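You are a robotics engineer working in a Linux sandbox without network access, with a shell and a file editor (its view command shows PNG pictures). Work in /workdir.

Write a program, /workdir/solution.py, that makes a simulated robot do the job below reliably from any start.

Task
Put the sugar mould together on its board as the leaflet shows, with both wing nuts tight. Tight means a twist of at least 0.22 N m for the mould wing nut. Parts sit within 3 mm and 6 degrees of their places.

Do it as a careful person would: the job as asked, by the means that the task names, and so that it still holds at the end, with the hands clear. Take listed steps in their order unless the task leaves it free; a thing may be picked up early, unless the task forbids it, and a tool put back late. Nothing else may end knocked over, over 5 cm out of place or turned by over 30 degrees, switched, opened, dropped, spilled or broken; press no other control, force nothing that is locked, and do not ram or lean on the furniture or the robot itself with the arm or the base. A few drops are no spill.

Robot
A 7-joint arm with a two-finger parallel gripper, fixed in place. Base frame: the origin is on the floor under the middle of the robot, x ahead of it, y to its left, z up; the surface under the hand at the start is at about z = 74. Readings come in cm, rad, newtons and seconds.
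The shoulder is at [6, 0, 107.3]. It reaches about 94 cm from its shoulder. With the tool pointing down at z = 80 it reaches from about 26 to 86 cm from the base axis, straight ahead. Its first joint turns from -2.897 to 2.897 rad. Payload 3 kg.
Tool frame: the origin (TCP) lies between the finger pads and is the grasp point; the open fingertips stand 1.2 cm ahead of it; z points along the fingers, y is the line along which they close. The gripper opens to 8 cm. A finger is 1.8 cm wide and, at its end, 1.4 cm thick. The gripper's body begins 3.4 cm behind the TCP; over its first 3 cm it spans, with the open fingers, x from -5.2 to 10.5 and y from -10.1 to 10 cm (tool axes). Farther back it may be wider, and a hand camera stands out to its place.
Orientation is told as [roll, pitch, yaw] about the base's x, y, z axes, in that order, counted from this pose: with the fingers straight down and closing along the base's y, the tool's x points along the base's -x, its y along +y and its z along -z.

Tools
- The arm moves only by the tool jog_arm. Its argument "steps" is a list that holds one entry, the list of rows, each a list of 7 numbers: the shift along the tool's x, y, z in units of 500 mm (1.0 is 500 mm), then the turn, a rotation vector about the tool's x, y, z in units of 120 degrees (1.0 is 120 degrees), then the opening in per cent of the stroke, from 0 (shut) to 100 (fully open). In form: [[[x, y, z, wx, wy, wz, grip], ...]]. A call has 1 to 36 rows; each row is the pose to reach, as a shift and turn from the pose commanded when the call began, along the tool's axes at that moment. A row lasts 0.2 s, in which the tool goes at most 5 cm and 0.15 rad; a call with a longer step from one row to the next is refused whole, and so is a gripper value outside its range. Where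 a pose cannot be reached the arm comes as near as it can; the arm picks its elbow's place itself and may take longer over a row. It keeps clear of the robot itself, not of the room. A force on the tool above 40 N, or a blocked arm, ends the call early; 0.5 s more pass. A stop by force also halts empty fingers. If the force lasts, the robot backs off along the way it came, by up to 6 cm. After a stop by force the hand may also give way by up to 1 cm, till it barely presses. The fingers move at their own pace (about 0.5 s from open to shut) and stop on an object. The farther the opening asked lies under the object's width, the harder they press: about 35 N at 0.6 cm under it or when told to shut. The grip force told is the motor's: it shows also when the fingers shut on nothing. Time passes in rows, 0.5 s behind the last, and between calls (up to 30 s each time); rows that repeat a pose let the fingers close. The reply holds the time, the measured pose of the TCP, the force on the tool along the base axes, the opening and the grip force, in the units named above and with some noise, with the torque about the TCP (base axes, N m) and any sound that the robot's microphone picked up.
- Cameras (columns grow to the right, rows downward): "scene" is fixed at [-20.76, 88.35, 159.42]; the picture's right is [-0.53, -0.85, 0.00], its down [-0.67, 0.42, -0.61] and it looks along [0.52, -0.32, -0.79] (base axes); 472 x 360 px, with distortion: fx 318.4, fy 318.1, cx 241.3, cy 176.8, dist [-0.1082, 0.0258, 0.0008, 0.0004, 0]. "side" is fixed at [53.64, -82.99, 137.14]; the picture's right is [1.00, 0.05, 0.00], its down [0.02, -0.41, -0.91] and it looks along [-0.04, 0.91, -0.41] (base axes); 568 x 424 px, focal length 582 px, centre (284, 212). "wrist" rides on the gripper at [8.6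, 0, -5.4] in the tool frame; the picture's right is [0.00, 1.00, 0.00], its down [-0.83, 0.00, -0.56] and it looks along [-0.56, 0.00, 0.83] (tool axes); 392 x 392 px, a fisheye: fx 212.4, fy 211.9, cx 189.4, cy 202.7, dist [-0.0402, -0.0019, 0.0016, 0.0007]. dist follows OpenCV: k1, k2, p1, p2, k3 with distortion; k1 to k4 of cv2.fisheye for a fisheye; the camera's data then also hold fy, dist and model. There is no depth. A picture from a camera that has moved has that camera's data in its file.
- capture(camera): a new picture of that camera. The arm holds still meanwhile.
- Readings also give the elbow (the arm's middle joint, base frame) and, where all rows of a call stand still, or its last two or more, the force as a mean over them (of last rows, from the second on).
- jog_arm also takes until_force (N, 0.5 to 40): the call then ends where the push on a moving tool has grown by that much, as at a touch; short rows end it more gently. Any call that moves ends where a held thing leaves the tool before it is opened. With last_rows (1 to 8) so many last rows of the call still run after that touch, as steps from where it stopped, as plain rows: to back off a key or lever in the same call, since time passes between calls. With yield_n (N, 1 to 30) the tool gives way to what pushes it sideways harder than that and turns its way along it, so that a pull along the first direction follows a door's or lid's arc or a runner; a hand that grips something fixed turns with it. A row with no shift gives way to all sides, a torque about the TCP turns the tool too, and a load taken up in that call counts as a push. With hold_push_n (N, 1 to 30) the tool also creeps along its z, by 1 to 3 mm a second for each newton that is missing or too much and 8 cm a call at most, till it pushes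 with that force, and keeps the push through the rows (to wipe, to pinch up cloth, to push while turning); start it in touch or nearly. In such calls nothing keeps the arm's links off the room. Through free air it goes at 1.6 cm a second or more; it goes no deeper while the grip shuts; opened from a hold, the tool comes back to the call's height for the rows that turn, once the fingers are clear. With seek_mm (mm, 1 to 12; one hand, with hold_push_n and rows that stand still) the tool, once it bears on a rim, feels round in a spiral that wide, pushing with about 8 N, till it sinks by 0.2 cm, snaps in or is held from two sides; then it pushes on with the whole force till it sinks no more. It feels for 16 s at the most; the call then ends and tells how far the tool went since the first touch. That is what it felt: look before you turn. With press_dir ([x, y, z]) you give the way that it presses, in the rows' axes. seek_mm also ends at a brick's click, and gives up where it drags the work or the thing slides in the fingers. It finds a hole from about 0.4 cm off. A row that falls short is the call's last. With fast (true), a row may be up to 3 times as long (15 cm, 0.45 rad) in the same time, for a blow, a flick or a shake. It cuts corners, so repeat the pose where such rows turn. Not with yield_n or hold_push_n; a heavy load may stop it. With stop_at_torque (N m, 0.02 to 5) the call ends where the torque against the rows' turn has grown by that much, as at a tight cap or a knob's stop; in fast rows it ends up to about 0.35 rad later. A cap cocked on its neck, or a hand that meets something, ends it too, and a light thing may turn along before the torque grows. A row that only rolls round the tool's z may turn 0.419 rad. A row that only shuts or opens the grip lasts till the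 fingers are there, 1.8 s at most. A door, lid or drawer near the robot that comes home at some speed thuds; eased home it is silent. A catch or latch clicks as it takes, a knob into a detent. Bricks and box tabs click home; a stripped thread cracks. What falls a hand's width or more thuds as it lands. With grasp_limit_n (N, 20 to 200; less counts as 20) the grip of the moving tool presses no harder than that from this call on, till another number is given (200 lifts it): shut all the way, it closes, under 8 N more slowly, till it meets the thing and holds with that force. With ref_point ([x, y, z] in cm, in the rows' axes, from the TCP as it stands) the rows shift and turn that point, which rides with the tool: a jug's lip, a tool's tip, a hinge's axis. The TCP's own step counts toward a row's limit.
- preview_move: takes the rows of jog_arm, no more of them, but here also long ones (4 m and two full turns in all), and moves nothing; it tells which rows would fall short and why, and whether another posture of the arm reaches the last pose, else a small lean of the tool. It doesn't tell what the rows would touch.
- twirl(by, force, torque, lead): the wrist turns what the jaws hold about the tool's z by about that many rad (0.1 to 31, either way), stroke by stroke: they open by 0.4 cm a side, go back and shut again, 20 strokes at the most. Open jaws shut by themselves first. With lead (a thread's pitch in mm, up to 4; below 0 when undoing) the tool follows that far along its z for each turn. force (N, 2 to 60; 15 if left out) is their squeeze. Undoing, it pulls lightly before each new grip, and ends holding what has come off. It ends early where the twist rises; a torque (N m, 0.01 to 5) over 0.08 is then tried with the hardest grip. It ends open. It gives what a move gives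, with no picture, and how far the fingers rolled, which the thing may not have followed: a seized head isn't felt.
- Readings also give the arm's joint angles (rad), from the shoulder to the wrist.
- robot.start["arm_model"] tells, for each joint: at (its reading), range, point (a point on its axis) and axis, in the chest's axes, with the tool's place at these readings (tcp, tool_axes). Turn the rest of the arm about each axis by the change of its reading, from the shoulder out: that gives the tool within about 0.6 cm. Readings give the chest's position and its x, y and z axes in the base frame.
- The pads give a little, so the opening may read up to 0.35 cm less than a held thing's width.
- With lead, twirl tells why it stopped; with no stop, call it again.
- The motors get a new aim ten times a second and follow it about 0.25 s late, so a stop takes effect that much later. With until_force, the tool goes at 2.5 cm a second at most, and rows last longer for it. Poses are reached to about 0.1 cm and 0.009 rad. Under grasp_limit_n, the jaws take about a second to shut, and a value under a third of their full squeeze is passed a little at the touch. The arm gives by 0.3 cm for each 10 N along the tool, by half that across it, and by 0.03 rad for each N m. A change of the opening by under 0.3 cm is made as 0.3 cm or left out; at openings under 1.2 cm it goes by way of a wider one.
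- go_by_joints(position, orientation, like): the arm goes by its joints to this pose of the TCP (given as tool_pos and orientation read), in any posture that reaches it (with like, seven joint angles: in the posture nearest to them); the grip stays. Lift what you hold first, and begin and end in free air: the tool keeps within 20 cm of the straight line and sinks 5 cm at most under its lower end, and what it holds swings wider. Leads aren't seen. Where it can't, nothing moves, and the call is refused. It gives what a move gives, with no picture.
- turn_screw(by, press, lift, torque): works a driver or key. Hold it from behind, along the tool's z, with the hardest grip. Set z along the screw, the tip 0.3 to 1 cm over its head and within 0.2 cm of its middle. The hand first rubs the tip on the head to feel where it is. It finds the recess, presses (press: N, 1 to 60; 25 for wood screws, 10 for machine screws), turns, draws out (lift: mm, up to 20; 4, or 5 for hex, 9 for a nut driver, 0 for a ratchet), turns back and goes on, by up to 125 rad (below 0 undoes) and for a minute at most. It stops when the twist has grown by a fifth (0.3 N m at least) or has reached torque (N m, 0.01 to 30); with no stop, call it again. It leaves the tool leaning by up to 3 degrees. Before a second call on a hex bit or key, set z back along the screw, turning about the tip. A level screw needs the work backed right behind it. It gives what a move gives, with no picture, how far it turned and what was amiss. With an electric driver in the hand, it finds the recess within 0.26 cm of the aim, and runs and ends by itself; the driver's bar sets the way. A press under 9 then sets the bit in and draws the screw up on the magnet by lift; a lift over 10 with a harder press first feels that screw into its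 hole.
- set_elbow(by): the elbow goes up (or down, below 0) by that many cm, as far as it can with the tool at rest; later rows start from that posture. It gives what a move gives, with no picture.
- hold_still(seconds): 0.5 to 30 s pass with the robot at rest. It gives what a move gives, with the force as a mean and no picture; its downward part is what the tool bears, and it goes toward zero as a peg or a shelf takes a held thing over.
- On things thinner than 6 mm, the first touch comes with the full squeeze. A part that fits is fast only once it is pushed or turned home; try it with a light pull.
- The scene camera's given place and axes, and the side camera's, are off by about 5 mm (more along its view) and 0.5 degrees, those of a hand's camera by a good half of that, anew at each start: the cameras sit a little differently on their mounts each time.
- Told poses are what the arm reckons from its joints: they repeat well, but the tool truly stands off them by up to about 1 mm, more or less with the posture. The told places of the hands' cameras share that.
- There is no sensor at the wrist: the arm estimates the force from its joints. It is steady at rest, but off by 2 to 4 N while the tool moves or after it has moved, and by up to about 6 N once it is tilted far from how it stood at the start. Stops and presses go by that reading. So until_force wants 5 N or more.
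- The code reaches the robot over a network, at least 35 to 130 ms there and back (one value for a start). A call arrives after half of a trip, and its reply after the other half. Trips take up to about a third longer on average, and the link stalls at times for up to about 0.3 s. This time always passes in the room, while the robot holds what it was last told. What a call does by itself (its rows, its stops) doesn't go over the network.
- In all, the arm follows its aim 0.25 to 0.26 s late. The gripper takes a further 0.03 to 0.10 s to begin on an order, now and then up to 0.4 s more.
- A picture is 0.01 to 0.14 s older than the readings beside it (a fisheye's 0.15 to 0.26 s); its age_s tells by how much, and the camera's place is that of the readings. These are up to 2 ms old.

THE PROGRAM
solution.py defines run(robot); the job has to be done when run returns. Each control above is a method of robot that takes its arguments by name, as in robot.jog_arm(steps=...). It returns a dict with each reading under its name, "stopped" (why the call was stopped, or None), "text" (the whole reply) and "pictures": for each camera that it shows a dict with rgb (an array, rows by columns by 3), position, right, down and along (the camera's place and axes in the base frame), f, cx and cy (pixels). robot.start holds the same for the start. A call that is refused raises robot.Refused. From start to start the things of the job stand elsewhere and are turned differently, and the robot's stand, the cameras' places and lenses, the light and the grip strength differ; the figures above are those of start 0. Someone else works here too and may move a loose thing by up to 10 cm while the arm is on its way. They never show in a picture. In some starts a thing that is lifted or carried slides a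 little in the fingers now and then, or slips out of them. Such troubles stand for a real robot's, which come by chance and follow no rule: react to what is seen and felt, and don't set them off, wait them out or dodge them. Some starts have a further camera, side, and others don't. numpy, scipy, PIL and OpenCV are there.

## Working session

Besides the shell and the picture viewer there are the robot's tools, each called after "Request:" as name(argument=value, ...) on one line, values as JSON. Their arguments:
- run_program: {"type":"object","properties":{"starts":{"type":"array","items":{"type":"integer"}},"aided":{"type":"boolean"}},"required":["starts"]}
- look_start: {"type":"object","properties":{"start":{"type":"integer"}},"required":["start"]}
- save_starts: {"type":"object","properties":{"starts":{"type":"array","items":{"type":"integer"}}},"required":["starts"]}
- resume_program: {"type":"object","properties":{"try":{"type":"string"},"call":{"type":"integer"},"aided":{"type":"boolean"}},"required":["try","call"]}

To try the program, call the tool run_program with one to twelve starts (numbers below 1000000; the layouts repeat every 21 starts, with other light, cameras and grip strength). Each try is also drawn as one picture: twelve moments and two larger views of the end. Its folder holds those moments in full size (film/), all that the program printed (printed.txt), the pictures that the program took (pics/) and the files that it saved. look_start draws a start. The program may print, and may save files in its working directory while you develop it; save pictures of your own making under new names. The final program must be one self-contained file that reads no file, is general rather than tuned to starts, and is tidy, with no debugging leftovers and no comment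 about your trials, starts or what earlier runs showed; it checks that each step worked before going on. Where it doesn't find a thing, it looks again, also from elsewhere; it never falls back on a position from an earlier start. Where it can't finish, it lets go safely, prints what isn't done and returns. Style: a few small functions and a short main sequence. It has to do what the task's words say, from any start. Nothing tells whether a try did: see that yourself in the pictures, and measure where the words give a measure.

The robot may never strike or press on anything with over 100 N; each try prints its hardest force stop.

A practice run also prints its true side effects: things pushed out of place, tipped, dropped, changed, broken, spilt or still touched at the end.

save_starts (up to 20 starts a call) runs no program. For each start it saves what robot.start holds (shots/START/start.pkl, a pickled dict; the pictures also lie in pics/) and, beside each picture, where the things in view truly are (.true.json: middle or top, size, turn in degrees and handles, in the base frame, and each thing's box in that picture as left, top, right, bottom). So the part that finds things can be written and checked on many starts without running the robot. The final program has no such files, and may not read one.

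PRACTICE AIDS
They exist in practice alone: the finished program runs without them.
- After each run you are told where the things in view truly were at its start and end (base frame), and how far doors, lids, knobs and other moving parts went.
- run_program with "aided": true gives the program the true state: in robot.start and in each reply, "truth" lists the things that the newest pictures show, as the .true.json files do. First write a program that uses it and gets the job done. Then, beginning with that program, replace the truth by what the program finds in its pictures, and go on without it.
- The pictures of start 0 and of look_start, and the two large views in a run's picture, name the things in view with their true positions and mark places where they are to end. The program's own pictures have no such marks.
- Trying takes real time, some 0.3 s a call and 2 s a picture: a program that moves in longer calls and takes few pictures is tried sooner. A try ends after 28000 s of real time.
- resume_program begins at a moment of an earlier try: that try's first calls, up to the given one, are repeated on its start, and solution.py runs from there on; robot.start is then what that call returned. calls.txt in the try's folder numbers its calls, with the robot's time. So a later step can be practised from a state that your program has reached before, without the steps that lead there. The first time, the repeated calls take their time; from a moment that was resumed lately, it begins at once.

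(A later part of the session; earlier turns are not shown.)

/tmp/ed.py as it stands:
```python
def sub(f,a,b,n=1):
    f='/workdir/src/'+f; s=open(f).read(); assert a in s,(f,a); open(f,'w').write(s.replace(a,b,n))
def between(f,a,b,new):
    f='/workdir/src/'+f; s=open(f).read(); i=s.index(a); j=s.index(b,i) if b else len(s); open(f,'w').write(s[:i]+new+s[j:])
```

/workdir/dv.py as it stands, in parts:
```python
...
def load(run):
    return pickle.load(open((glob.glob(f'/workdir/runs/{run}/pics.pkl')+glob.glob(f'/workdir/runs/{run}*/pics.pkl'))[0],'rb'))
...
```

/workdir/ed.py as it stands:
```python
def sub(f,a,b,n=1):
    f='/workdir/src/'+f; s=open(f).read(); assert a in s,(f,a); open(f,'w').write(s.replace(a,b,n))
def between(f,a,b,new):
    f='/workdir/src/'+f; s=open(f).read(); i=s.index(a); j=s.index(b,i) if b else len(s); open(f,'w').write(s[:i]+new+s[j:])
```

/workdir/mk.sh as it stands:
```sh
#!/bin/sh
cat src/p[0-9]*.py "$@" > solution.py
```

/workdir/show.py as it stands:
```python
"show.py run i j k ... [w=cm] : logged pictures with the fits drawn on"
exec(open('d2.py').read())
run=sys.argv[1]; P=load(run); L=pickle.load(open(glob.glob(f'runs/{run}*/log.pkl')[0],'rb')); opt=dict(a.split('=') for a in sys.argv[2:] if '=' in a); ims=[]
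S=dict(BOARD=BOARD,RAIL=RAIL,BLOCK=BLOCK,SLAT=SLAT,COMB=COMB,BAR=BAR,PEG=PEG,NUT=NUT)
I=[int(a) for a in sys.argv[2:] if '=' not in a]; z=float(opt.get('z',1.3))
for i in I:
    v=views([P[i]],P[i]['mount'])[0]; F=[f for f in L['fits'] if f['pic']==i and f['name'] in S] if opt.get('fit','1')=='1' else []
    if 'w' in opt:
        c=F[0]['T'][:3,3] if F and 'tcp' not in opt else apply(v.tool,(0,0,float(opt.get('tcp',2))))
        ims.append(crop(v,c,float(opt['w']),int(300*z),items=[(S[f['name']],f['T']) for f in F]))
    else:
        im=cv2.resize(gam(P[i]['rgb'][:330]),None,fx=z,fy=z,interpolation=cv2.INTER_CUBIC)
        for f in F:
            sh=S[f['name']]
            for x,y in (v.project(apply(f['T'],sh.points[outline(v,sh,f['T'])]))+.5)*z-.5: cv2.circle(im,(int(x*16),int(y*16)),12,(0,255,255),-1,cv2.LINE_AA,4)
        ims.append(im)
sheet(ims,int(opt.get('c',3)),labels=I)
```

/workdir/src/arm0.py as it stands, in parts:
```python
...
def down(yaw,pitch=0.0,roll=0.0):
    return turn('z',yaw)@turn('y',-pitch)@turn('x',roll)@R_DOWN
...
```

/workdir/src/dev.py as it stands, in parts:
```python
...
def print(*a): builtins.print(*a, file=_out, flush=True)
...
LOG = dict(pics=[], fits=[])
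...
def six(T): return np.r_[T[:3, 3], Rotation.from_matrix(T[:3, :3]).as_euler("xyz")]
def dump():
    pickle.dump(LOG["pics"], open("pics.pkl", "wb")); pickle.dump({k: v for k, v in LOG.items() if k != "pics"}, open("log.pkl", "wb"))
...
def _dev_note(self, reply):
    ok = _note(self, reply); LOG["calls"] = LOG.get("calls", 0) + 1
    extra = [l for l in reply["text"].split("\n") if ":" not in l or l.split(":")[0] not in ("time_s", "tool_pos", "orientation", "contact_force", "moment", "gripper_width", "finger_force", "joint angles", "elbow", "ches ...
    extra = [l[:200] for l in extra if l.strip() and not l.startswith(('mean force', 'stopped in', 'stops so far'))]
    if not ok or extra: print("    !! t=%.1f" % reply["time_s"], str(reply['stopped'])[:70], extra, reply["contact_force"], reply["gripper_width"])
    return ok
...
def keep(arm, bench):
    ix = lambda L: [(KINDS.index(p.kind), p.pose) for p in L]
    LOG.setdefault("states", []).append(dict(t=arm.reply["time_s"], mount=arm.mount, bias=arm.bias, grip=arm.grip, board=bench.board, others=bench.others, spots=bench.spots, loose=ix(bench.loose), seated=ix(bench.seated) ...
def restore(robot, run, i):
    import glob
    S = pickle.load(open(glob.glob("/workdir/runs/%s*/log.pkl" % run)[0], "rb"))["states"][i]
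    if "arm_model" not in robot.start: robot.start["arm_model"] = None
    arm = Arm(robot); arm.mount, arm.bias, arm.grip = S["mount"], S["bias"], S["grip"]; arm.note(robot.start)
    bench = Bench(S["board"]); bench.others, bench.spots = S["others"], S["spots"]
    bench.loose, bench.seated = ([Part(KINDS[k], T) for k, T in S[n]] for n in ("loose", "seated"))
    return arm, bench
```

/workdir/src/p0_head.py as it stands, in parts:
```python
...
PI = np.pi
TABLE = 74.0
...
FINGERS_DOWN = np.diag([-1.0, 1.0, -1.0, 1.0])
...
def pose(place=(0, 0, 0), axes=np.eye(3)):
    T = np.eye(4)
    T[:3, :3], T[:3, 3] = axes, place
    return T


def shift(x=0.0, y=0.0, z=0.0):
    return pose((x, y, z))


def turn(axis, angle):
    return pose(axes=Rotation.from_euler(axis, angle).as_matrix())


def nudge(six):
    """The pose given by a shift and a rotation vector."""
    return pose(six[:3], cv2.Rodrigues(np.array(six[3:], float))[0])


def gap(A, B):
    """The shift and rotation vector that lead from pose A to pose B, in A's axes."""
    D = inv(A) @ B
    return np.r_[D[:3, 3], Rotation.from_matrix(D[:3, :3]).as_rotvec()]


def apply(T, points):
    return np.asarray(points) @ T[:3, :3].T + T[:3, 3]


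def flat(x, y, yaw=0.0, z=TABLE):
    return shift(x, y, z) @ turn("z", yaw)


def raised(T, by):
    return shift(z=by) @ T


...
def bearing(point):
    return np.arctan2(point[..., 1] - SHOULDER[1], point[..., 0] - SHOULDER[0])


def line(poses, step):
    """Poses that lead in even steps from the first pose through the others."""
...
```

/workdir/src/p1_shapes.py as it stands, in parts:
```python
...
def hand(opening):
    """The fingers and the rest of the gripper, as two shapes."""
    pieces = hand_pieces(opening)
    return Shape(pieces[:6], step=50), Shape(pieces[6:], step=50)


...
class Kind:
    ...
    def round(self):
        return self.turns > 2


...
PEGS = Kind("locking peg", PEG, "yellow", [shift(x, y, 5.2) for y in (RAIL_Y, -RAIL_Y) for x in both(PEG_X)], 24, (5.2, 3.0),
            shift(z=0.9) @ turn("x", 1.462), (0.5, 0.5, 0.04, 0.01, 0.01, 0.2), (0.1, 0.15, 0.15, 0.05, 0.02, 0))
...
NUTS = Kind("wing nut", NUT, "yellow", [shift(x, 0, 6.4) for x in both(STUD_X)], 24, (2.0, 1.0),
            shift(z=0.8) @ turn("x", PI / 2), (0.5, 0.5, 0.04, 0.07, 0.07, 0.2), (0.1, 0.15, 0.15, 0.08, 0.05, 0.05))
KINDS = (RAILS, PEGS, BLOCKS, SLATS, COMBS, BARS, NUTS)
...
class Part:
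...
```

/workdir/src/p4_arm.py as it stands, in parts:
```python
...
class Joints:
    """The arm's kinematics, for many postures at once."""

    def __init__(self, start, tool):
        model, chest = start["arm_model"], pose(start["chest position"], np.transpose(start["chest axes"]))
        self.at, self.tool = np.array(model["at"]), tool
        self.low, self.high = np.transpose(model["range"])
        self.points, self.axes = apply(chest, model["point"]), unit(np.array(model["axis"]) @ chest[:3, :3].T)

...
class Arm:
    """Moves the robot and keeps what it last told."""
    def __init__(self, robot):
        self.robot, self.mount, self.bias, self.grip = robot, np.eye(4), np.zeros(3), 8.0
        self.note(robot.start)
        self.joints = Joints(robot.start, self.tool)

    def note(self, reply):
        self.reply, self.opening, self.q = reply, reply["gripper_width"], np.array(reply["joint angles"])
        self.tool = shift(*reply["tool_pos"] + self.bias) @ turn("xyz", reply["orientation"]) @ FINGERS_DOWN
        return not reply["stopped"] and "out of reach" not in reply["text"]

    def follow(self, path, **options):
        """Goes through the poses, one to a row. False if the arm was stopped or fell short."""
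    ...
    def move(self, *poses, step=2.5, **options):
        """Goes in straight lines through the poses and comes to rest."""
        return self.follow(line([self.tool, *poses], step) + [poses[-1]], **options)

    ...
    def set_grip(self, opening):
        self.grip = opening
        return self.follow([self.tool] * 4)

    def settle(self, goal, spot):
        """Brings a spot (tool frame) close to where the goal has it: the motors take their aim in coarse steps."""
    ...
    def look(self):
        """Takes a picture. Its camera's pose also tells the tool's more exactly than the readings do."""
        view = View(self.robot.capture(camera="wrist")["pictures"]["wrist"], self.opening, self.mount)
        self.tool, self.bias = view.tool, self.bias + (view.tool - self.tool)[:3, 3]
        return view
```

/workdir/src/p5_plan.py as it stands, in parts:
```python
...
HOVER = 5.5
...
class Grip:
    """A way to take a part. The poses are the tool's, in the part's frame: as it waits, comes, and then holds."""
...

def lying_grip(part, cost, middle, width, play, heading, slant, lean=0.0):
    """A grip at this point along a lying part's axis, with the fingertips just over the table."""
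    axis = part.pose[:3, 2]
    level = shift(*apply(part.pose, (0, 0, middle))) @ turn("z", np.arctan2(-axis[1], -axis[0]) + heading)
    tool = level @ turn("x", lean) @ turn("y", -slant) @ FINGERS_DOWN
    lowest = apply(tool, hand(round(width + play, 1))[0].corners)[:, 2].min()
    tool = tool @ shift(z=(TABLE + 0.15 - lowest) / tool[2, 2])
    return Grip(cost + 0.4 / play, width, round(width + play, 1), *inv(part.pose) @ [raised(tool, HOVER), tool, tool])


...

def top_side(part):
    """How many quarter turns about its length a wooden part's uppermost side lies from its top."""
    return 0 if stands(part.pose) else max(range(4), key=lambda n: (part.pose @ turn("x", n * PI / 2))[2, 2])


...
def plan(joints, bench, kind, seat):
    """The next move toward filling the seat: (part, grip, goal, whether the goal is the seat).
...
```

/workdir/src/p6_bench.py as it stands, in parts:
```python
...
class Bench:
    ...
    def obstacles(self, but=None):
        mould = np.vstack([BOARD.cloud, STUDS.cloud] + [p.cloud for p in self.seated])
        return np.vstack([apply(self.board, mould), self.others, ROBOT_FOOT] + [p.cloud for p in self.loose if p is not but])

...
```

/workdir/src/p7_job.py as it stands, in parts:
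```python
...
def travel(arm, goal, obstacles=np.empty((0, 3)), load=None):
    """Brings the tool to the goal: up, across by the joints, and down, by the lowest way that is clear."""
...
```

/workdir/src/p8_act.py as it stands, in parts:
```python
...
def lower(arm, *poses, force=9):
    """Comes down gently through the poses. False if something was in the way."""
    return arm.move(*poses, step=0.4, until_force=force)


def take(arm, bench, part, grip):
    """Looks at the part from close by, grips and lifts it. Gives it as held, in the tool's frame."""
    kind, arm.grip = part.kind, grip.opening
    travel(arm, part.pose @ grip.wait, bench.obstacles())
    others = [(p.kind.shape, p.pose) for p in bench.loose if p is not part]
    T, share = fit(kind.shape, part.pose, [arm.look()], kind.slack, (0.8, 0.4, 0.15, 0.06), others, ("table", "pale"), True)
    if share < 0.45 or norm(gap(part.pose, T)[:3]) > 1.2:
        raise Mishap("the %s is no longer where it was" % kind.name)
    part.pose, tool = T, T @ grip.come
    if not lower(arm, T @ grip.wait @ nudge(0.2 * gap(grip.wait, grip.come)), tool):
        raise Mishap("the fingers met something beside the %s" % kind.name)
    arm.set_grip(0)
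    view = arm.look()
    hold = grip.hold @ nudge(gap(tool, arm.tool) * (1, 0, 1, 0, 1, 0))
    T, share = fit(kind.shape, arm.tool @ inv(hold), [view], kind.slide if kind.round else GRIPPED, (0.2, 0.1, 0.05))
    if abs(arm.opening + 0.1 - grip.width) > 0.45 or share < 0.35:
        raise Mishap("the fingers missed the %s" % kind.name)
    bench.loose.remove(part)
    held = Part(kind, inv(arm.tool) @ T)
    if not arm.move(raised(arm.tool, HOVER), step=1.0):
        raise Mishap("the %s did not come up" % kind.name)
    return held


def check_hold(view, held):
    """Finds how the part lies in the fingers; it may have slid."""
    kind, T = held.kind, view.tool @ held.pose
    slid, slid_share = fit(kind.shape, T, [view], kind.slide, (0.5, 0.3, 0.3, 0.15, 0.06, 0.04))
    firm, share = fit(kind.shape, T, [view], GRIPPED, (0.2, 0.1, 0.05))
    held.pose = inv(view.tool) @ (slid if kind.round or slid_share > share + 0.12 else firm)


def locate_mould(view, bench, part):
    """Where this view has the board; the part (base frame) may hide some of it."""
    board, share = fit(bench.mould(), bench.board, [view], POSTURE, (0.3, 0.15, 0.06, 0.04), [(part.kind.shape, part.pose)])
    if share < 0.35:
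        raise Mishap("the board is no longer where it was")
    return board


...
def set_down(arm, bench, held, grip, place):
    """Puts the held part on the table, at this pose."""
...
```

View /workdir/v/a.jpg

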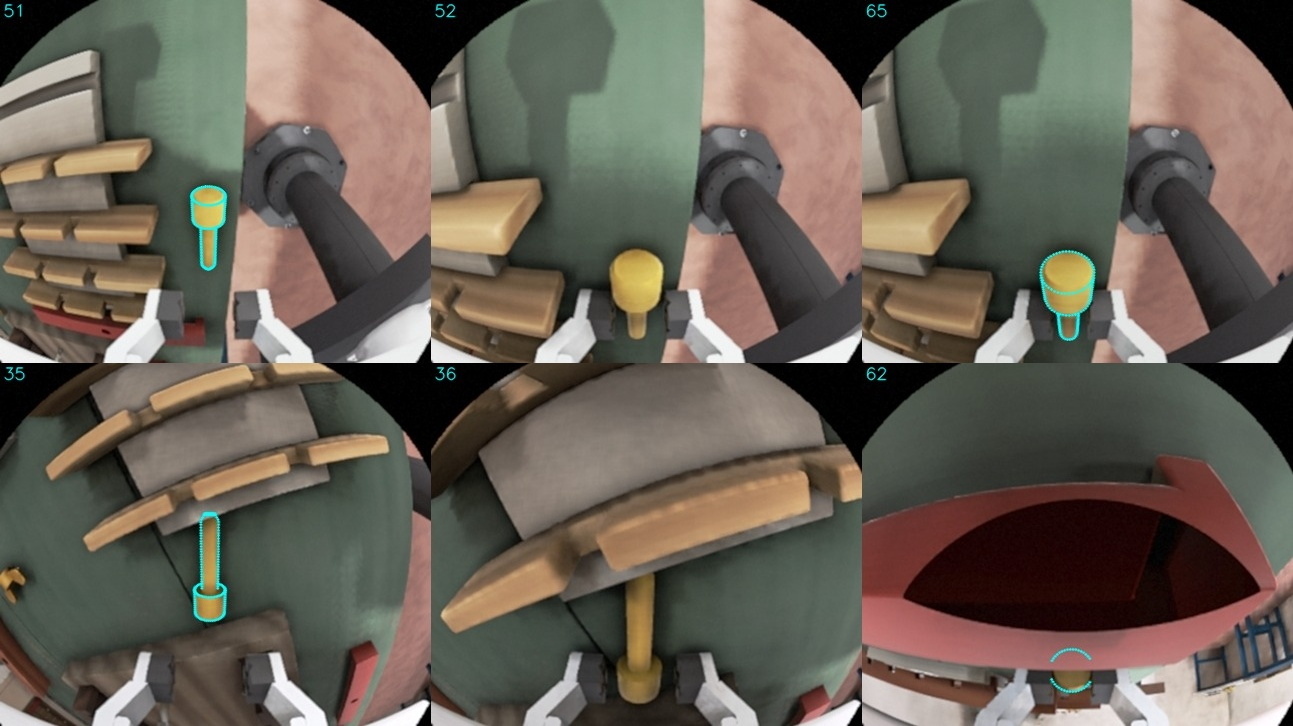

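```bash
cd /workdir && python show.py 017_start50 28 47 62 157 z=.85 c=4 && tail -2 runs/017_start43/calls.txt runs/017_start49/calls.txt runs/017_start51/calls.txt runs/017_start44/calls.txt; ls runs/017_start43
```

```text
calls.txt
film
film.png
log.pkl
log.txt
pics
pics.pkl
printed.txt
solution.pytail: option used in invalid context -- 2
```

View /workdir/v/a.jpg

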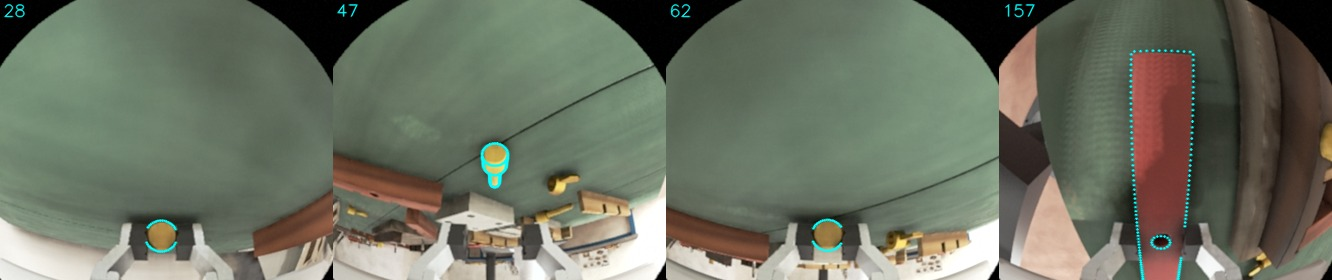

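```bash
cd /workdir && for s in 43 49 51 44 45 55 42; do tail -n1 runs/017_start$s/calls.txt; done
cat > src/x6.py <<'E'


def run(robot):
    try:
        print(sorted(robot.start))
        arm,bench=restore(robot,'017_start43',-1)
        kind=NUTS; seat=kind.seats[0]
        part,grip,goal,direct=plan(arm.joints,bench,kind,seat)
        print(kind.name,'cost %.1f'%grip.cost,direct,six(grip.hold))
        held=take(arm,bench,part,grip); print('width',arm.opening, six(held.pose))
        s=raised(inv(bench.board)@goal,-kind.stops[-1])
        travel(arm, bench.board @ raised(s, 2.0) @ inv(held.pose), bench.obstacles(), held)
        for _ in range(3):
            view = arm.look()
            check_hold(view, held)
            board = locate_mould(view, bench, Part(kind, arm.tool @ held.pose))
            goal, foot = board @ raised(s, 1.6) @ inv(held.pose), apply(held.pose, (0, 0, 0))
            if norm((apply(goal, foot) - apply(arm.tool, foot))[:2]) < 0.05 and norm(gap(goal, arm.tool)[3:]) < 0.012:
                break
            arm.settle(goal, foot)
        print('calls',LOG['calls'])
        for i in range(12):
            arm.follow([raised(arm.tool,-.12)]*3)
            print('h %.2f'%(inv(board @ s) @ arm.tool @ held.pose)[2, 3],arm.reply['contact_force'],arm.reply['moment'])
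            if i%2: arm.look()
            if arm.reply['contact_force'][2]>8: break
        arm.look()
        arm.set_grip(5.4); arm.look()
        arm.move(raised(arm.tool@shift(z=-3),3),step=.7); arm.look()
        T=flat(*(board@s)[:2,3],bearing(board[:3,3]),TABLE+12)@FINGERS_DOWN
        travel(arm,T,bench.obstacles()); arm.look()
        keep(arm,bench)
    finally: dump()
E
python - <<'E'
exec(open('/workdir/ed.py').read())
sub('p8_act.py',"if abs(arm.opening + 0.1 - grip.width) > 0.45 or share < 0.35:","if abs(arm.opening + 0.1 - grip.width) > 0.45:")
sub('dev.py','''    if "arm_model" not in robot.start: robot.start["arm_model"] = None
    arm = Arm(robot);''','''    if "arm_model" not in robot.start:
        S0 = pickle.load(open("/workdir/shots/0/start.pkl", "rb")); arm = Arm(type("R", (), dict(start=S0))); arm.robot = robot
    else: arm = Arm(robot)
   ''')
E
tail -9 src/dev.py; sh mk.sh src/dev.py src/x6.py
```

```text
521 773.3 s capture
546 822.5 s capture
633 866.3 s capture
647 932.3 s capture
688 939.8 s capture
662 927.3 s capture
762 1030.6 s capture
    import glob
    S = pickle.load(open(glob.glob("/workdir/runs/%s*/log.pkl" % run)[0], "rb"))["states"][i]
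    if "arm_model" not in robot.start:
        S0 = pickle.load(open("/workdir/shots/0/start.pkl", "rb")); arm = Arm(type("R", (), dict(start=S0))); arm.robot = robot
    else: arm = Arm(robot)
    arm.mount, arm.bias, arm.grip = S["mount"], S["bias"], S["grip"]; arm.note(robot.start)
    bench = Bench(S["board"]); bench.others, bench.spots = S["others"], S["spots"]
    bench.loose, bench.seated = ([Part(KINDS[k], T) for k, T in S[n]] for n in ("loose", "seated"))
    return arm, bench
```

Request:
resume_program(try="017_start43", call=521)

```text
start 43: the program crashed; ended at 790 s after 7 calls; force stops 0; side effects: mould nut0 is still touched; picture: runs/018_start43/film.png
truly, at the start (base frame, cm): side rail middle [10.8, 64.5, 75.6], turned 47.0 degrees; end block middle [74.3, 51.3, 75.4], turned -120.0 degrees; long comb middle [0.0, 76.3, 75.8], turned 30.0 degrees; red clamp bar middle [11.5, 45.3, 75.0], turned 39.0 degrees; side rail middle [8.1, 68.8, 75.6], turned 44.0 degrees; end block middle [55.5, 33.9, 75.4], turned -45.0 degrees; long comb middle [2.0, 72.8, 75.8], turned 30.0 degrees; red clamp bar middle [26.5, 28.6, 75.0], turned -143.0 degrees; cross slat middle [42.9, 22.4, 75.8], turned -45.0 degrees; cross slat middle [66.5, 7.3, 75.4], turned 164.0 degrees; cross slat middle [48.6, 16.8, 75.8], turned -45.0 degrees; cross slat middle [51.4, 13.9, 75.8], turned -45.0 degrees; cross slat middle [43.2, 29.2, 75.4], turned -34.0 degrees; yellow locking peg middle [43.7, 6.7, 74.7], turned 48.0 degrees; yellow locking peg middle [63.6, 48.5, 74.7], turned 133.0 degrees; yellow locking peg middle [77.7, 16.2, 74.7], turned -14.0 degrees
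truly, at the end (base frame, cm): side rail middle [37.0, 54.1, 77.6], turned 135.0 degrees; end block middle [41.0, 39.0, 77.8], turned 135.0 degrees; long comb middle [33.2, 50.2, 77.8], turned 135.0 degrees; red clamp bar middle [22.1, 58.0, 79.4], turned 135.0 degrees; side rail middle [25.8, 42.9, 77.6], turned -45.0 degrees; end block middle [21.9, 58.0, 77.8], turned -45.0 degrees; long comb middle [29.7, 46.8, 77.8], turned -45.0 degrees; red clamp bar middle [41.0, 38.9, 79.4], turned -45.0 degrees; cross slat middle [34.4, 45.5, 77.8], turned -45.0 degrees; cross slat middle [25.5, 54.5, 77.8], turned -45.0 degrees; cross slat middle [31.4, 48.5, 77.8], turned 135.0 degrees; cross slat middle [28.5, 51.5, 77.8], turned 135.0 degrees; cross slat middle [37.4, 42.6, 77.8], turned -45.0 degrees; yellow locking peg middle [32.6, 58.6, 77.9], turned 112.0 degrees; yellow locking peg middle [21.4, 47.3, 77.9], turned 88.0 degrees; yellow locking peg middle [41.5, 49.6, 77.9], turned 76.0 degrees
Traceback (most recent call last):
  File "solution.py", line 1090, in run
    held=take(arm,bench,part,grip); print('width',arm.opening, six(held.pose))
  File "solution.py", line 946, in take
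    raise Mishap("the fingers missed the %s" % kind.name)
<run_path>.Mishap: the fingers missed the wing nut
```

```bash
cd /workdir && cat runs/018_start43/log.txt; python show.py 018 0 1 w=7 c=4
```

```text
['arm_model', 'chest axes', 'chest position', 'contact_force', 'elbow', 'finger_force', 'gripper_width', 'joint angles', 'moment', 'orientation', 'pictures', 'stopped', 'taken', 'text', 'time_s', 'tool_pos']
    !! t=773.3 None ['taken'] [-0.5, 1.2, 0.8] 3.43
    !! t=773.3 None ['taken'] [-0.5, 1.2, 0.8] 3.43
wing nut cost 2.8 False [ 0.01  0.8   1.11  1.71  0.   -0.02]
    #0 take NUT 0.63 [0.01 0.01 0.05] [  9 -10 -11]
    #1 take NUT 0.36 [-0.02  0.03  0.01] [-12  -7  14]
```

View /workdir/v/a.jpg

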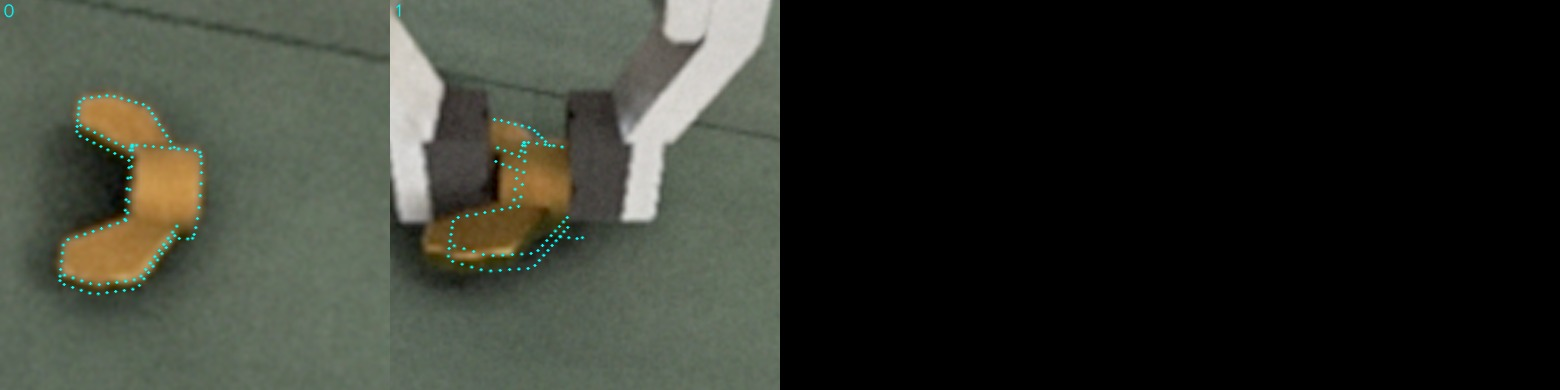

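```bash
cd /workdir && python - <<'E'
exec(open('d2.py').read())
P=load('018'); print([p['width'] for p in P])
exec(open('/workdir/ed.py').read())
between('p5_plan.py','def lying_grip','def top_side','''def lying_grip(part, cost, middle, width, opening, heading, slant, lean=0.0):
    """A grip at this point along a lying part's axis, with the fingertips just over the table."""
    axis, opening = part.pose[:3, 2], round(opening, 1)
    level = shift(*apply(part.pose, (0, 0, middle))) @ turn("z", np.arctan2(-axis[1], -axis[0]) + heading)
    tool = level @ turn("x", lean) @ turn("y", -slant) @ FINGERS_DOWN
    lowest = apply(tool, hand(opening)[0].corners)[:, 2].min()
    tool = tool @ shift(z=(TABLE + 0.3 - lowest) / tool[2, 2])
    return Grip(cost, width, opening, *inv(part.pose) @ [raised(tool, HOVER), tool, tool])


def grips_to_upend(part):
    """A peg by its head, a nut by its wing tips; the fingers slant toward the end that has to go down."""
    middle, width = (0.8, 1.8) if part.kind is PEGS else (1.65, 4.2)
    for slant, play in itertools.product((0.45, 0.3, 0.15, 0), (1.5, 0.8)):
        yield lying_grip(part, 2 * (0.45 - slant) + 0.4 / play, middle, width, width + play, 0, slant)


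def grips_to_fetch(part):
    """Any grip that serves to carry a lying peg or nut: (cost, point on its axis, width, span to clear, heading)."""
    holds = ([(0, 0.8, 1.8, 1.8, 0), (0.7, -1.4, 0.9, 0.9, 0), (1.0, -2.9, 0.9, 0.9, 0), (1.5, -1.4, 6.0, 6.0, PI / 2)]
             if part.kind is PEGS else [(0, 1.65, 4.2, 4.2, 0), (1.0, 0.7, 1.4, 2.8, PI / 2)])
    for (cost, middle, width, span, heading), end, slant, lean, play in itertools.product(
            holds, (0, PI), np.arange(-2, 5) * 0.18, (0, -0.15, 0.15), (1.4, 0.7)):
        if not lean or span < 3:
            cost_ = cost + 2 * abs(slant) + 10 * abs(lean) + 0.4 / play
            yield lying_grip(part, cost_, middle, width, span + play, heading + end, slant, lean)


''')
sub('x6.py','''        part,grip,goal,direct=plan(arm.joints,bench,kind,seat)
        print(kind.name,'cost %.1f'%grip.cost,direct,six(grip.hold))
        held=take(arm,bench,part,grip); print('width',arm.opening, six(held.pose))
''','''        for _ in range(3):
            part,grip,goal,direct=plan(arm.joints,bench,kind,seat)
            print(kind.name,'cost %.1f'%grip.cost,direct,six(grip.hold))
            held=take(arm,bench,part,grip); print('width',arm.opening, six(held.pose))
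            if direct: break
            set_down(arm,bench,held,grip,goal)
''')
E
sh mk.sh src/dev.py src/x6.py
```

```text
[3.73, 1.32]
```

Request:
resume_program(try="017_start43", call=521)

```text
start 43: the program crashed; ended at 817 s after 26 calls; force stops 0; side effects: none; picture: runs/019_start43/film.png
truly, at the start (base frame, cm): side rail middle [10.8, 64.5, 75.6], turned 47.0 degrees; end block middle [74.3, 51.3, 75.4], turned -120.0 degrees; long comb middle [0.0, 76.3, 75.8], turned 30.0 degrees; red clamp bar middle [11.5, 45.3, 75.0], turned 39.0 degrees; side rail middle [8.1, 68.8, 75.6], turned 44.0 degrees; end block middle [55.5, 33.9, 75.4], turned -45.0 degrees; long comb middle [2.0, 72.8, 75.8], turned 30.0 degrees; red clamp bar middle [26.5, 28.6, 75.0], turned -143.0 degrees; cross slat middle [42.9, 22.4, 75.8], turned -45.0 degrees; cross slat middle [66.5, 7.3, 75.4], turned 164.0 degrees; cross slat middle [48.6, 16.8, 75.8], turned -45.0 degrees; cross slat middle [51.4, 13.9, 75.8], turned -45.0 degrees; cross slat middle [43.2, 29.2, 75.4], turned -34.0 degrees; yellow locking peg middle [43.7, 6.7, 74.7], turned 48.0 degrees; yellow locking peg middle [63.6, 48.5, 74.7], turned 133.0 degrees; yellow locking peg middle [77.7, 16.2, 74.7], turned -14.0 degrees
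truly, at the end (base frame, cm): side rail middle [37.0, 54.1, 77.6], turned 135.0 degrees; end block middle [41.0, 39.0, 77.8], turned 135.0 degrees; long comb middle [33.2, 50.2, 77.8], turned 135.0 degrees; red clamp bar middle [22.1, 58.0, 79.4], turned 135.0 degrees; side rail middle [25.8, 42.9, 77.6], turned -45.0 degrees; end block middle [21.9, 58.0, 77.8], turned -45.0 degrees; long comb middle [29.7, 46.8, 77.8], turned -45.0 degrees; red clamp bar middle [41.0, 38.9, 79.4], turned -45.0 degrees; cross slat middle [34.4, 45.5, 77.8], turned -45.0 degrees; cross slat middle [25.5, 54.5, 77.8], turned -45.0 degrees; cross slat middle [31.4, 48.5, 77.8], turned 135.0 degrees; cross slat middle [28.5, 51.5, 77.8], turned 135.0 degrees; cross slat middle [37.4, 42.6, 77.8], turned -45.0 degrees; yellow locking peg middle [32.6, 58.6, 77.9], turned 112.0 degrees; yellow locking peg middle [21.4, 47.3, 77.9], turned 88.0 degrees; yellow locking peg middle [41.5, 49.6, 77.9], turned 76.0 degrees
Traceback (most recent call last):
  File "solution.py", line 1092, in run
    held=take(arm,bench,part,grip); print('width',arm.opening, six(held.pose))
  File "solution.py", line 938, in take
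    raise Mishap("the %s is no longer where it was" % kind.name)
<run_path>.Mishap: the wing nut is no longer where it was
```

```bash
cd /workdir && cat runs/019_start43/log.txt; python show.py 019 0 1 2 3 w=8 c=4 z=1.1
```

```text
['arm_model', 'chest axes', 'chest position', 'contact_force', 'elbow', 'finger_force', 'gripper_width', 'joint angles', 'moment', 'orientation', 'pictures', 'stopped', 'taken', 'text', 'time_s', 'tool_pos']
    !! t=773.3 None ['taken'] [-0.5, 1.2, 0.8] 3.43
    !! t=773.3 None ['taken'] [-0.5, 1.2, 0.8] 3.43
wing nut cost 0.3 False [ 0.01  0.48  1.64  0.    1.56 -1.59]
    #0 take NUT 0.67 [0.02 0.01 0.04] [ 10   1 -15]
    #1 take NUT 0.62 [ 0.01 -0.02 -0.01] [-39  19  13]
width 4.06 [ 1.67  0.01  0.47 -1.6   0.03  1.55]
    #2 check_hold NUT 0.65 [-0.01 -0.01  0.02] [-2  6  5]
    #2 check_hold NUT 0.64 [-0.  0.  0.] [0 0 0]
    !! t=803.4 stopped in row 4: the force on the tool changed by as much as was aske [] [-0.1, 2.2, -0.4] 4.06
wing nut cost 1.2 True [ 0.    0.57  1.65  1.57 -1.57  0.  ]
    #3 take NUT 0.36 [-0.37 -0.   -0.12] [  0 133  56]
```

View /workdir/v/a.jpg

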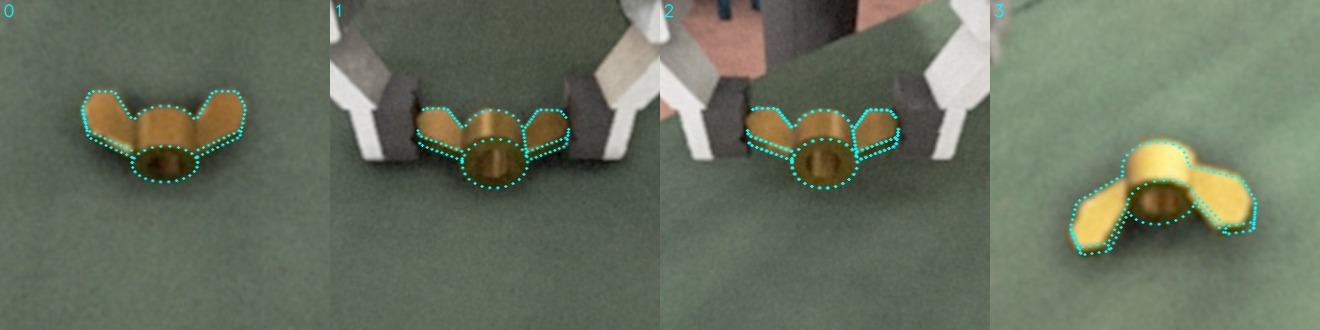

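```bash
cd /workdir
python - <<'E'
exec(open('/workdir/ed.py').read())
between('p5_plan.py','def lying_grip','def grips_to_fetch','''def lying_grip(part, cost, middle, width, opening, heading, slant, lean=0.0):
    """A grip at this point along a lying part's axis, with the fingertips just over the table."""
    axis, opening = part.pose[:3, 2], round(opening, 1)
    level = shift(*apply(part.pose, (0, 0, middle))) @ turn("z", np.arctan2(-axis[1], -axis[0]) + heading)
    tool = level @ turn("x", lean) @ turn("y", -slant) @ FINGERS_DOWN @ shift(-np.clip(slant, -0.45, 0.45))
    lowest = apply(tool, hand(opening)[0].corners)[:, 2].min()
    tool = tool @ shift(z=(TABLE + 0.25 - lowest) / tool[2, 2])
    return Grip(cost, width, opening, *inv(part.pose) @ [raised(tool, HOVER), tool, tool])


def grips_to_upend(part):
    """A peg by its head, a nut by its wing tips; the fingers slant toward the end that has to go down."""
    middle, width = (0.8, 1.8) if part.kind is PEGS else (1.65, 4.2)
    for (heading, slant), play in itertools.product(
            [(0, s) for s in (0.45, 0.3, 0.15, 0)] + [(PI, -s) for s in (0.75, 0.6, 0.45, 0.3)], (1.5, 0.8)):
        yield lying_grip(part, 2 * (0.75 - abs(slant)) + 0.4 / play, middle, width, width + play, heading, slant)


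''')
between('p8_act.py','def lower(','def take(','''def lower(arm, *poses, force=9):
    """Comes down through the poses, the last bit very gently. False if something was in the way."""
    *_, before, end = arm.tool, *poses
    way = gap(end, before)
    nearly = end @ nudge(way * min(1, 0.5 / (norm(way[:3]) + 1e-6)))
    return arm.follow(line([arm.tool, *poses[:-1], nearly], 0.4) + line([nearly, end], 0.13) + [end], until_force=force)


''')
E
cat > t1.py <<'E'
exec(open('d2.py').read())
st=pickle.load(open('shots/0/start.pkl','rb'))
J=Joints(st,pose(st['tool_pos'],Rotation.from_euler('xyz',st['orientation']).as_matrix())@FINGERS_DOWN)
def state(run,i):
    S = pickle.load(open(glob.glob("/workdir/runs/%s*/log.pkl" % run)[0], "rb"))["states"][i]
    bench = Bench(S["board"]); bench.others, bench.spots = S["others"], S["spots"]
    bench.loose, bench.seated = ([Part(KINDS[k], T) for k, T in S[n]] for n in ("loose", "seated"))
    return bench
if __name__=='__main__':
  for s in (43,49,51,44,45,55,42):
    b=state('017_start%d'%s,-1)
    for seat in NUTS.seats:
        p,g,goal,direct=plan(J,b,NUTS,seat); T=p.pose@g.hold; U=goal@g.hold
        print(s,direct,'%.1f'%g.cost,'pick z,x',T[2,2].round(2),T[2,0].round(2),'set',(inv(b.board)@U)[:3,2].round(2),U[2,0].round(2)); b.loose.remove(p)
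E
python t1.py; sh mk.sh src/dev.py src/x6.py
```

```text
43 True 0.3 pick z,x -0.73 0.68 set [ 0.36 -0.65 -0.67] -0.74
43 False 1.3 pick z,x -1.0 -0.0 set [-0.  0. -1.] -0.01
49 True 1.2 pick z,x -0.96 -0.3 set [ 0.82  0.5  -0.29] 0.96
49 False 1.3 pick z,x -1.0 -0.0 set [ 0.   -0.01 -1.  ] 0.01
51 True 0.3 pick z,x -0.73 0.68 set [ 0.37 -0.64 -0.67] -0.74
51 False 2.0 pick z,x -0.94 -0.35 set [-0.36  0.07 -0.93] -0.36
44 True 0.9 pick z,x -0.9 -0.43 set [ 0.87  0.24 -0.44] 0.9
44 False 1.6 pick z,x -0.98 0.18 set [-0.13 -0.08 -0.99] 0.16
45 False 0.6 pick z,x -0.98 -0.18 set [ 0.01 -0.17 -0.99] -0.17
45 False 2.8 pick z,x -0.99 -0.0 set [ 0.14  0.   -0.99] 0.01
55 True 0.3 pick z,x -0.73 0.68 set [ 0.37 -0.64 -0.67] -0.74
55 False 1.6 pick z,x -0.98 0.18 set [-0.13 -0.11 -0.98] 0.18
42 True 1.8 pick z,x -1.0 -0.0 set [ 0.97  0.24 -0.01] 1.0
42 False 0.6 pick z,x -0.98 0.18 set [ 0.13 -0.02 -0.99] 0.14
```

```bash
cd /workdir && python - <<'E'
exec(open('/workdir/ed.py').read())
between('dev.py','def restore','    arm.mount, arm.bias','''def restore(robot, run):
    import glob
    states = [S for f in glob.glob("/workdir/runs/%s*/log.pkl" % run) for S in pickle.load(open(f, "rb")).get("states", [])]
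    S = min(states, key=lambda S: abs(S["t"] - robot.start["time_s"])); assert abs(S["t"] - robot.start["time_s"]) < .5
    arm = Arm(robot)
''')
s=open('src/dev.py').read().replace("    arm = Arm(robot)\n    arm.mount, arm.bias, arm.grip = S[\"mount\"], S[\"bias\"], S[\"grip\"]; arm.note(robot.start)","    arm = Arm(robot)\n    arm.mount, arm.bias, arm.grip = S[\"mount\"], S[\"bias\"], S[\"grip\"]; arm.note(robot.start); LOG['calls'] = 0")
s=s.replace('dict(t=arm.reply["time_s"], mount','dict(t=arm.reply["time_s"], mount').replace("'stops so far'","'stops so far', 'taken'")
open('src/dev.py','w').write(s)
sub('x6.py',"restore(robot,'017_start43',-1)","restore(robot,'017')")
sub('x6.py',"        print(sorted(robot.start))\n","")
E
tail -11 src/dev.py; sh mk.sh src/dev.py src/x6.py; python -c "
import pickle
for s in (43,49):
  st=pickle.load(open('shots/0/start.pkl','rb')); print(st['arm_model']['at'],st['joint angles'])"
```

```text
    ix = lambda L: [(KINDS.index(p.kind), p.pose) for p in L]
    LOG.setdefault("states", []).append(dict(t=arm.reply["time_s"], mount=arm.mount, bias=arm.bias, grip=arm.grip, board=bench.board, others=bench.others, spots=bench.spots, loose=ix(bench.loose), seated=ix(bench.seated)))
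def restore(robot, run):
    import glob
    states = [S for f in glob.glob("/workdir/runs/%s*/log.pkl" % run) for S in pickle.load(open(f, "rb")).get("states", [])]
    S = min(states, key=lambda S: abs(S["t"] - robot.start["time_s"])); assert abs(S["t"] - robot.start["time_s"]) < .5
    arm = Arm(robot)
    arm.mount, arm.bias, arm.grip = S["mount"], S["bias"], S["grip"]; arm.note(robot.start); LOG['calls'] = 0
    bench = Bench(S["board"]); bench.others, bench.spots = S["others"], S["spots"]
    bench.loose, bench.seated = ([Part(KINDS[k], T) for k, T in S[n]] for n in ("loose", "seated"))
    return arm, bench
[0.64891, -0.30892, 0.0192, 2.35969, 0.00803, 1.09048, 0.66183] [0.649, -0.309, 0.019, 2.36, 0.009, 1.091, 0.661]
[0.64891, -0.30892, 0.0192, 2.35969, 0.00803, 1.09048, 0.66183] [0.649, -0.309, 0.019, 2.36, 0.009, 1.091, 0.661]
```

Request:
resume_program(try="017_start43", call=521)

```text
start 43: the program crashed; ended at 822 s after 29 calls; force stops 0; side effects: none; picture: runs/020_start43/film.png
truly, at the start (base frame, cm): side rail middle [10.8, 64.5, 75.6], turned 47.0 degrees; end block middle [74.3, 51.3, 75.4], turned -120.0 degrees; long comb middle [0.0, 76.3, 75.8], turned 30.0 degrees; red clamp bar middle [11.5, 45.3, 75.0], turned 39.0 degrees; side rail middle [8.1, 68.8, 75.6], turned 44.0 degrees; end block middle [55.5, 33.9, 75.4], turned -45.0 degrees; long comb middle [2.0, 72.8, 75.8], turned 30.0 degrees; red clamp bar middle [26.5, 28.6, 75.0], turned -143.0 degrees; cross slat middle [42.9, 22.4, 75.8], turned -45.0 degrees; cross slat middle [66.5, 7.3, 75.4], turned 164.0 degrees; cross slat middle [48.6, 16.8, 75.8], turned -45.0 degrees; cross slat middle [51.4, 13.9, 75.8], turned -45.0 degrees; cross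 slat middle [43.2, 29.2, 75.4], turned -34.0 degrees; yellow locking peg middle [43.7, 6.7, 74.7], turned 48.0 degrees; yellow locking peg middle [63.6, 48.5, 74.7], turned 133.0 degrees; yellow locking peg middle [77.7, 16.2, 74.7], turned -14.0 degrees
truly, at the end (base frame, cm): side rail middle [37.0, 54.1, 77.6], turned 135.0 degrees; end block middle [41.0, 39.0, 77.8], turned 135.0 degrees; long comb middle [33.2, 50.2, 77.8], turned 135.0 degrees; red clamp bar middle [22.1, 58.0, 79.4], turned 135.0 degrees; side rail middle [25.8, 42.9, 77.6], turned -45.0 degrees; end block middle [21.9, 58.0, 77.8], turned -45.0 degrees; long comb middle [29.7, 46.8, 77.8], turned -45.0 degrees; red clamp bar middle [41.0, 38.9, 79.4], turned -45.0 degrees; cross slat middle [34.4, 45.5, 77.8], turned -45.0 degrees; cross slat middle [25.5, 54.5, 77.8], turned -45.0 degrees; cross slat middle [31.4, 48.5, 77.8], turned 135.0 degrees; cross slat middle [28.5, 51.5, 77.8], turned 135.0 degrees; cross slat middle [37.4, 42.6, 77.8], turned -45.0 degrees; yellow locking peg middle [32.6, 58.6, 77.9], turned 112.0 degrees; yellow locking peg middle [21.4, 47.3, 77.9], turned 88.0 degrees; yellow locking peg middle [41.5, 49.6, 77.9], turned 76.0 degrees
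Traceback (most recent call last):
  File "solution.py", line 1094, in run
    held=take(arm,bench,part,grip); print('width',arm.opening, six(held.pose))
  File "solution.py", line 942, in take
    raise Mishap("the %s is no longer where it was" % kind.name)
<run_path>.Mishap: the wing nut is no longer where it was
```

```bash
cd /workdir && cat runs/020_start43/log.txt; python - <<'E'
exec(open('t1.py').read())
b=state('017_start43',-1)
for p in b.loose: print(p.kind.name,p.pose[:3,3],apply(inv(b.board),p.pose[:3,3]))
import pickle
S=pickle.load(open('runs/020_start43/log.pkl','rb'))
P=load('020'); print([p['q'] for p in P])
E
python show.py 020 0 1 2 3 c=4 z=.85
```

```text
wing nut cost 0.6 False [0.01 0.59 1.57 3.14 1.41 1.55]
    #0 take NUT 0.74 [-0.02  0.01  0.08] [11  1 -2]
    #1 take NUT 0.59 [0.01 0.03 0.  ] [-11  19   8]
width 4.06 [ 1.44  0.01  0.78 -1.74  0.02  1.55]
    #2 check_hold NUT 0.62 [-0.02 -0.02  0.02] [ -6 -10  -6]
    #2 check_hold NUT 0.66 [-0.02  0.    0.  ] [-1  0  1]
wing nut cost 1.8 True [ 0.    0.52  1.65  1.57 -1.57  0.  ]
    #3 take NUT 0.38 [ 0.31 -0.01 -0.16] [  -8 -123  -53]
43 True 0.3 pick z,x -0.73 0.68 set [ 0.36 -0.65 -0.67] -0.74
43 False 1.3 pick z,x -1.0 -0.0 set [-0.  0. -1.] -0.01
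49 True 1.2 pick z,x -0.96 -0.3 set [ 0.82  0.5  -0.29] 0.96
49 False 1.3 pick z,x -1.0 -0.0 set [ 0.   -0.01 -1.  ] 0.01
51 True 0.3 pick z,x -0.73 0.68 set [ 0.37 -0.64 -0.67] -0.74
51 False 2.0 pick z,x -0.94 -0.35 set [-0.36  0.07 -0.93] -0.36
44 True 0.9 pick z,x -0.9 -0.43 set [ 0.87  0.24 -0.44] 0.9
44 False 1.6 pick z,x -0.98 0.18 set [-0.13 -0.08 -0.99] 0.16
45 False 0.6 pick z,x -0.98 -0.18 set [ 0.01 -0.17 -0.99] -0.17
45 False 2.8 pick z,x -0.99 -0.0 set [ 0.14  0.   -0.99] 0.01
55 True 0.3 pick z,x -0.73 0.68 set [ 0.37 -0.64 -0.67] -0.74
55 False 1.6 pick z,x -0.98 0.18 set [-0.13 -0.11 -0.98] 0.18
42 True 1.8 pick z,x -1.0 -0.0 set [ 0.97  0.24 -0.01] 1.0
42 False 0.6 pick z,x -0.98 0.18 set [ 0.13 -0.02 -0.99] 0.14
wing nut [78.149 36.151 74.997] [41.649 24.36   0.801]
wing nut [55.989 43.246 74.945] [20.962 13.709  0.804]
[array([ 0.485,  1.166,  0.059,  0.906, -0.264,  1.019, -1.82 ]), array([ 0.49 ,  1.299,  0.052,  0.808, -0.271,  0.977, -1.812]), array([-0.496,  0.574,  0.36 ,  2.285, -0.799,  0.201, -2.527]), array([-0.562,  0.496,  0.499,  2.244, -0.496,  0.508,  0.347])]
```

View /workdir/v/a.jpg

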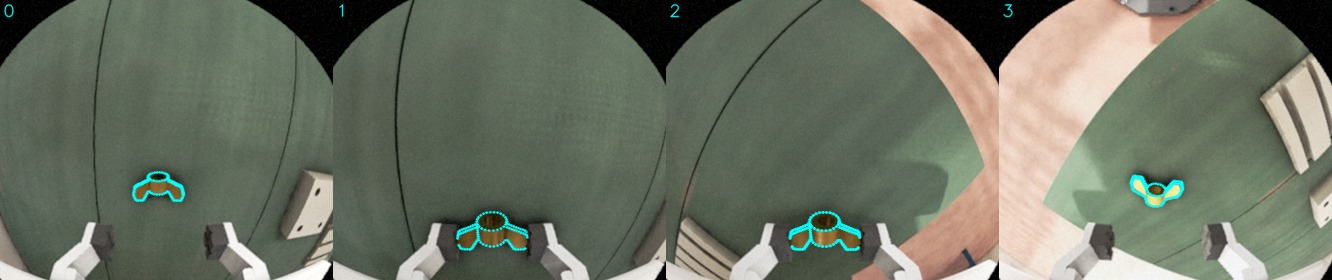

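```bash
cd /workdir && python - <<'E'
exec(open('/workdir/d2.py').read())
st=pickle.load(open('shots/0/start.pkl','rb')); m=st['arm_model']; print({k:m[k] for k in m if k not in('point','axis','range','at')})
print(pose(st['tool_pos'],Rotation.from_euler('xyz',st['orientation']).as_matrix())@FINGERS_DOWN)
print(pose(st["chest position"], np.transpose(st["chest axes"]))@pose(m['tcp'],np.transpose(m['tool_axes'])))
exec(open('/workdir/ed.py').read())
sub('p4_arm.py','def __init__(self, start, tool):','def __init__(self, start):')
sub('p4_arm.py','np.array(model["at"]), tool','np.array(model["at"]), chest @ pose(model["tcp"], np.transpose(model["tool_axes"]))')
sub('p4_arm.py','Joints(robot.start, self.tool)','Joints(robot.start)')
E
sed -i "s/^J=Joints(st,.*/J=Joints(st)/" t1.py plan_test.py; sh mk.sh src/dev.py src/x6.py
```

```text
{'slides': [False, False, False, False, False, False, False], 'tcp': [41.22, 27.9, 1.5], 'tool_axes': [[-1.0, -0.0017, 0.0006], [-0.0017, 1.0, 0.0011], [-0.0006, 0.0011, -1.0]]}
[[ -1.     -0.002  -0.     41.18 ]
 [ -0.002   1.      0.002  27.92 ]
 [  0.      0.002  -1.    108.79 ]
 [  0.      0.      0.      1.   ]]
[[ -1.     -0.002  -0.001  41.234]
 [ -0.002   1.      0.001  27.898]
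 [  0.001   0.001  -1.    108.8  ]
 [  0.      0.      0.      1.   ]]
```

Request:
resume_program(try="017_start43", call=521)

```text
start 43: the program ran to its end; ended at 845 s after 62 calls; force stops 0; side effects: none; picture: runs/021_start43/film.png
truly, at the start (base frame, cm): side rail middle [10.8, 64.5, 75.6], turned 47.0 degrees; end block middle [74.3, 51.3, 75.4], turned -120.0 degrees; long comb middle [0.0, 76.3, 75.8], turned 30.0 degrees; red clamp bar middle [11.5, 45.3, 75.0], turned 39.0 degrees; side rail middle [8.1, 68.8, 75.6], turned 44.0 degrees; end block middle [55.5, 33.9, 75.4], turned -45.0 degrees; long comb middle [2.0, 72.8, 75.8], turned 30.0 degrees; red clamp bar middle [26.5, 28.6, 75.0], turned -143.0 degrees; cross slat middle [42.9, 22.4, 75.8], turned -45.0 degrees; cross slat middle [66.5, 7.3, 75.4], turned 164.0 degrees; cross slat middle [48.6, 16.8, 75.8], turned -45.0 degrees; cross slat middle [51.4, 13.9, 75.8], turned -45.0 degrees; cross slat middle [43.2, 29.2, 75.4], turned -34.0 degrees; yellow locking peg middle [43.7, 6.7, 74.7], turned 48.0 degrees; yellow locking peg middle [63.6, 48.5, 74.7], turned 133.0 degrees; yellow locking peg middle [77.7, 16.2, 74.7], turned -14.0 degrees
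truly, at the end (base frame, cm): side rail middle [37.0, 54.1, 77.6], turned 135.0 degrees; end block middle [41.0, 39.0, 77.8], turned 135.0 degrees; long comb middle [33.2, 50.2, 77.8], turned 135.0 degrees; red clamp bar middle [22.1, 58.0, 79.4], turned 135.0 degrees; side rail middle [25.8, 42.9, 77.6], turned -45.0 degrees; end block middle [21.9, 58.0, 77.8], turned -45.0 degrees; long comb middle [29.7, 46.8, 77.8], turned -45.0 degrees; red clamp bar middle [41.0, 38.9, 79.4], turned -45.0 degrees; cross slat middle [34.4, 45.5, 77.8], turned -45.0 degrees; cross slat middle [25.5, 54.5, 77.8], turned -45.0 degrees; cross slat middle [31.4, 48.5, 77.8], turned 135.0 degrees; cross slat middle [28.5, 51.5, 77.8], turned 135.0 degrees; cross slat middle [37.4, 42.6, 77.8], turned -45.0 degrees; yellow locking peg middle [32.6, 58.6, 77.9], turned 112.0 degrees; yellow locking peg middle [21.4, 47.3, 77.9], turned 88.0 degrees; yellow locking peg middle [41.5, 49.6, 77.9], turned 76.0 degrees
```

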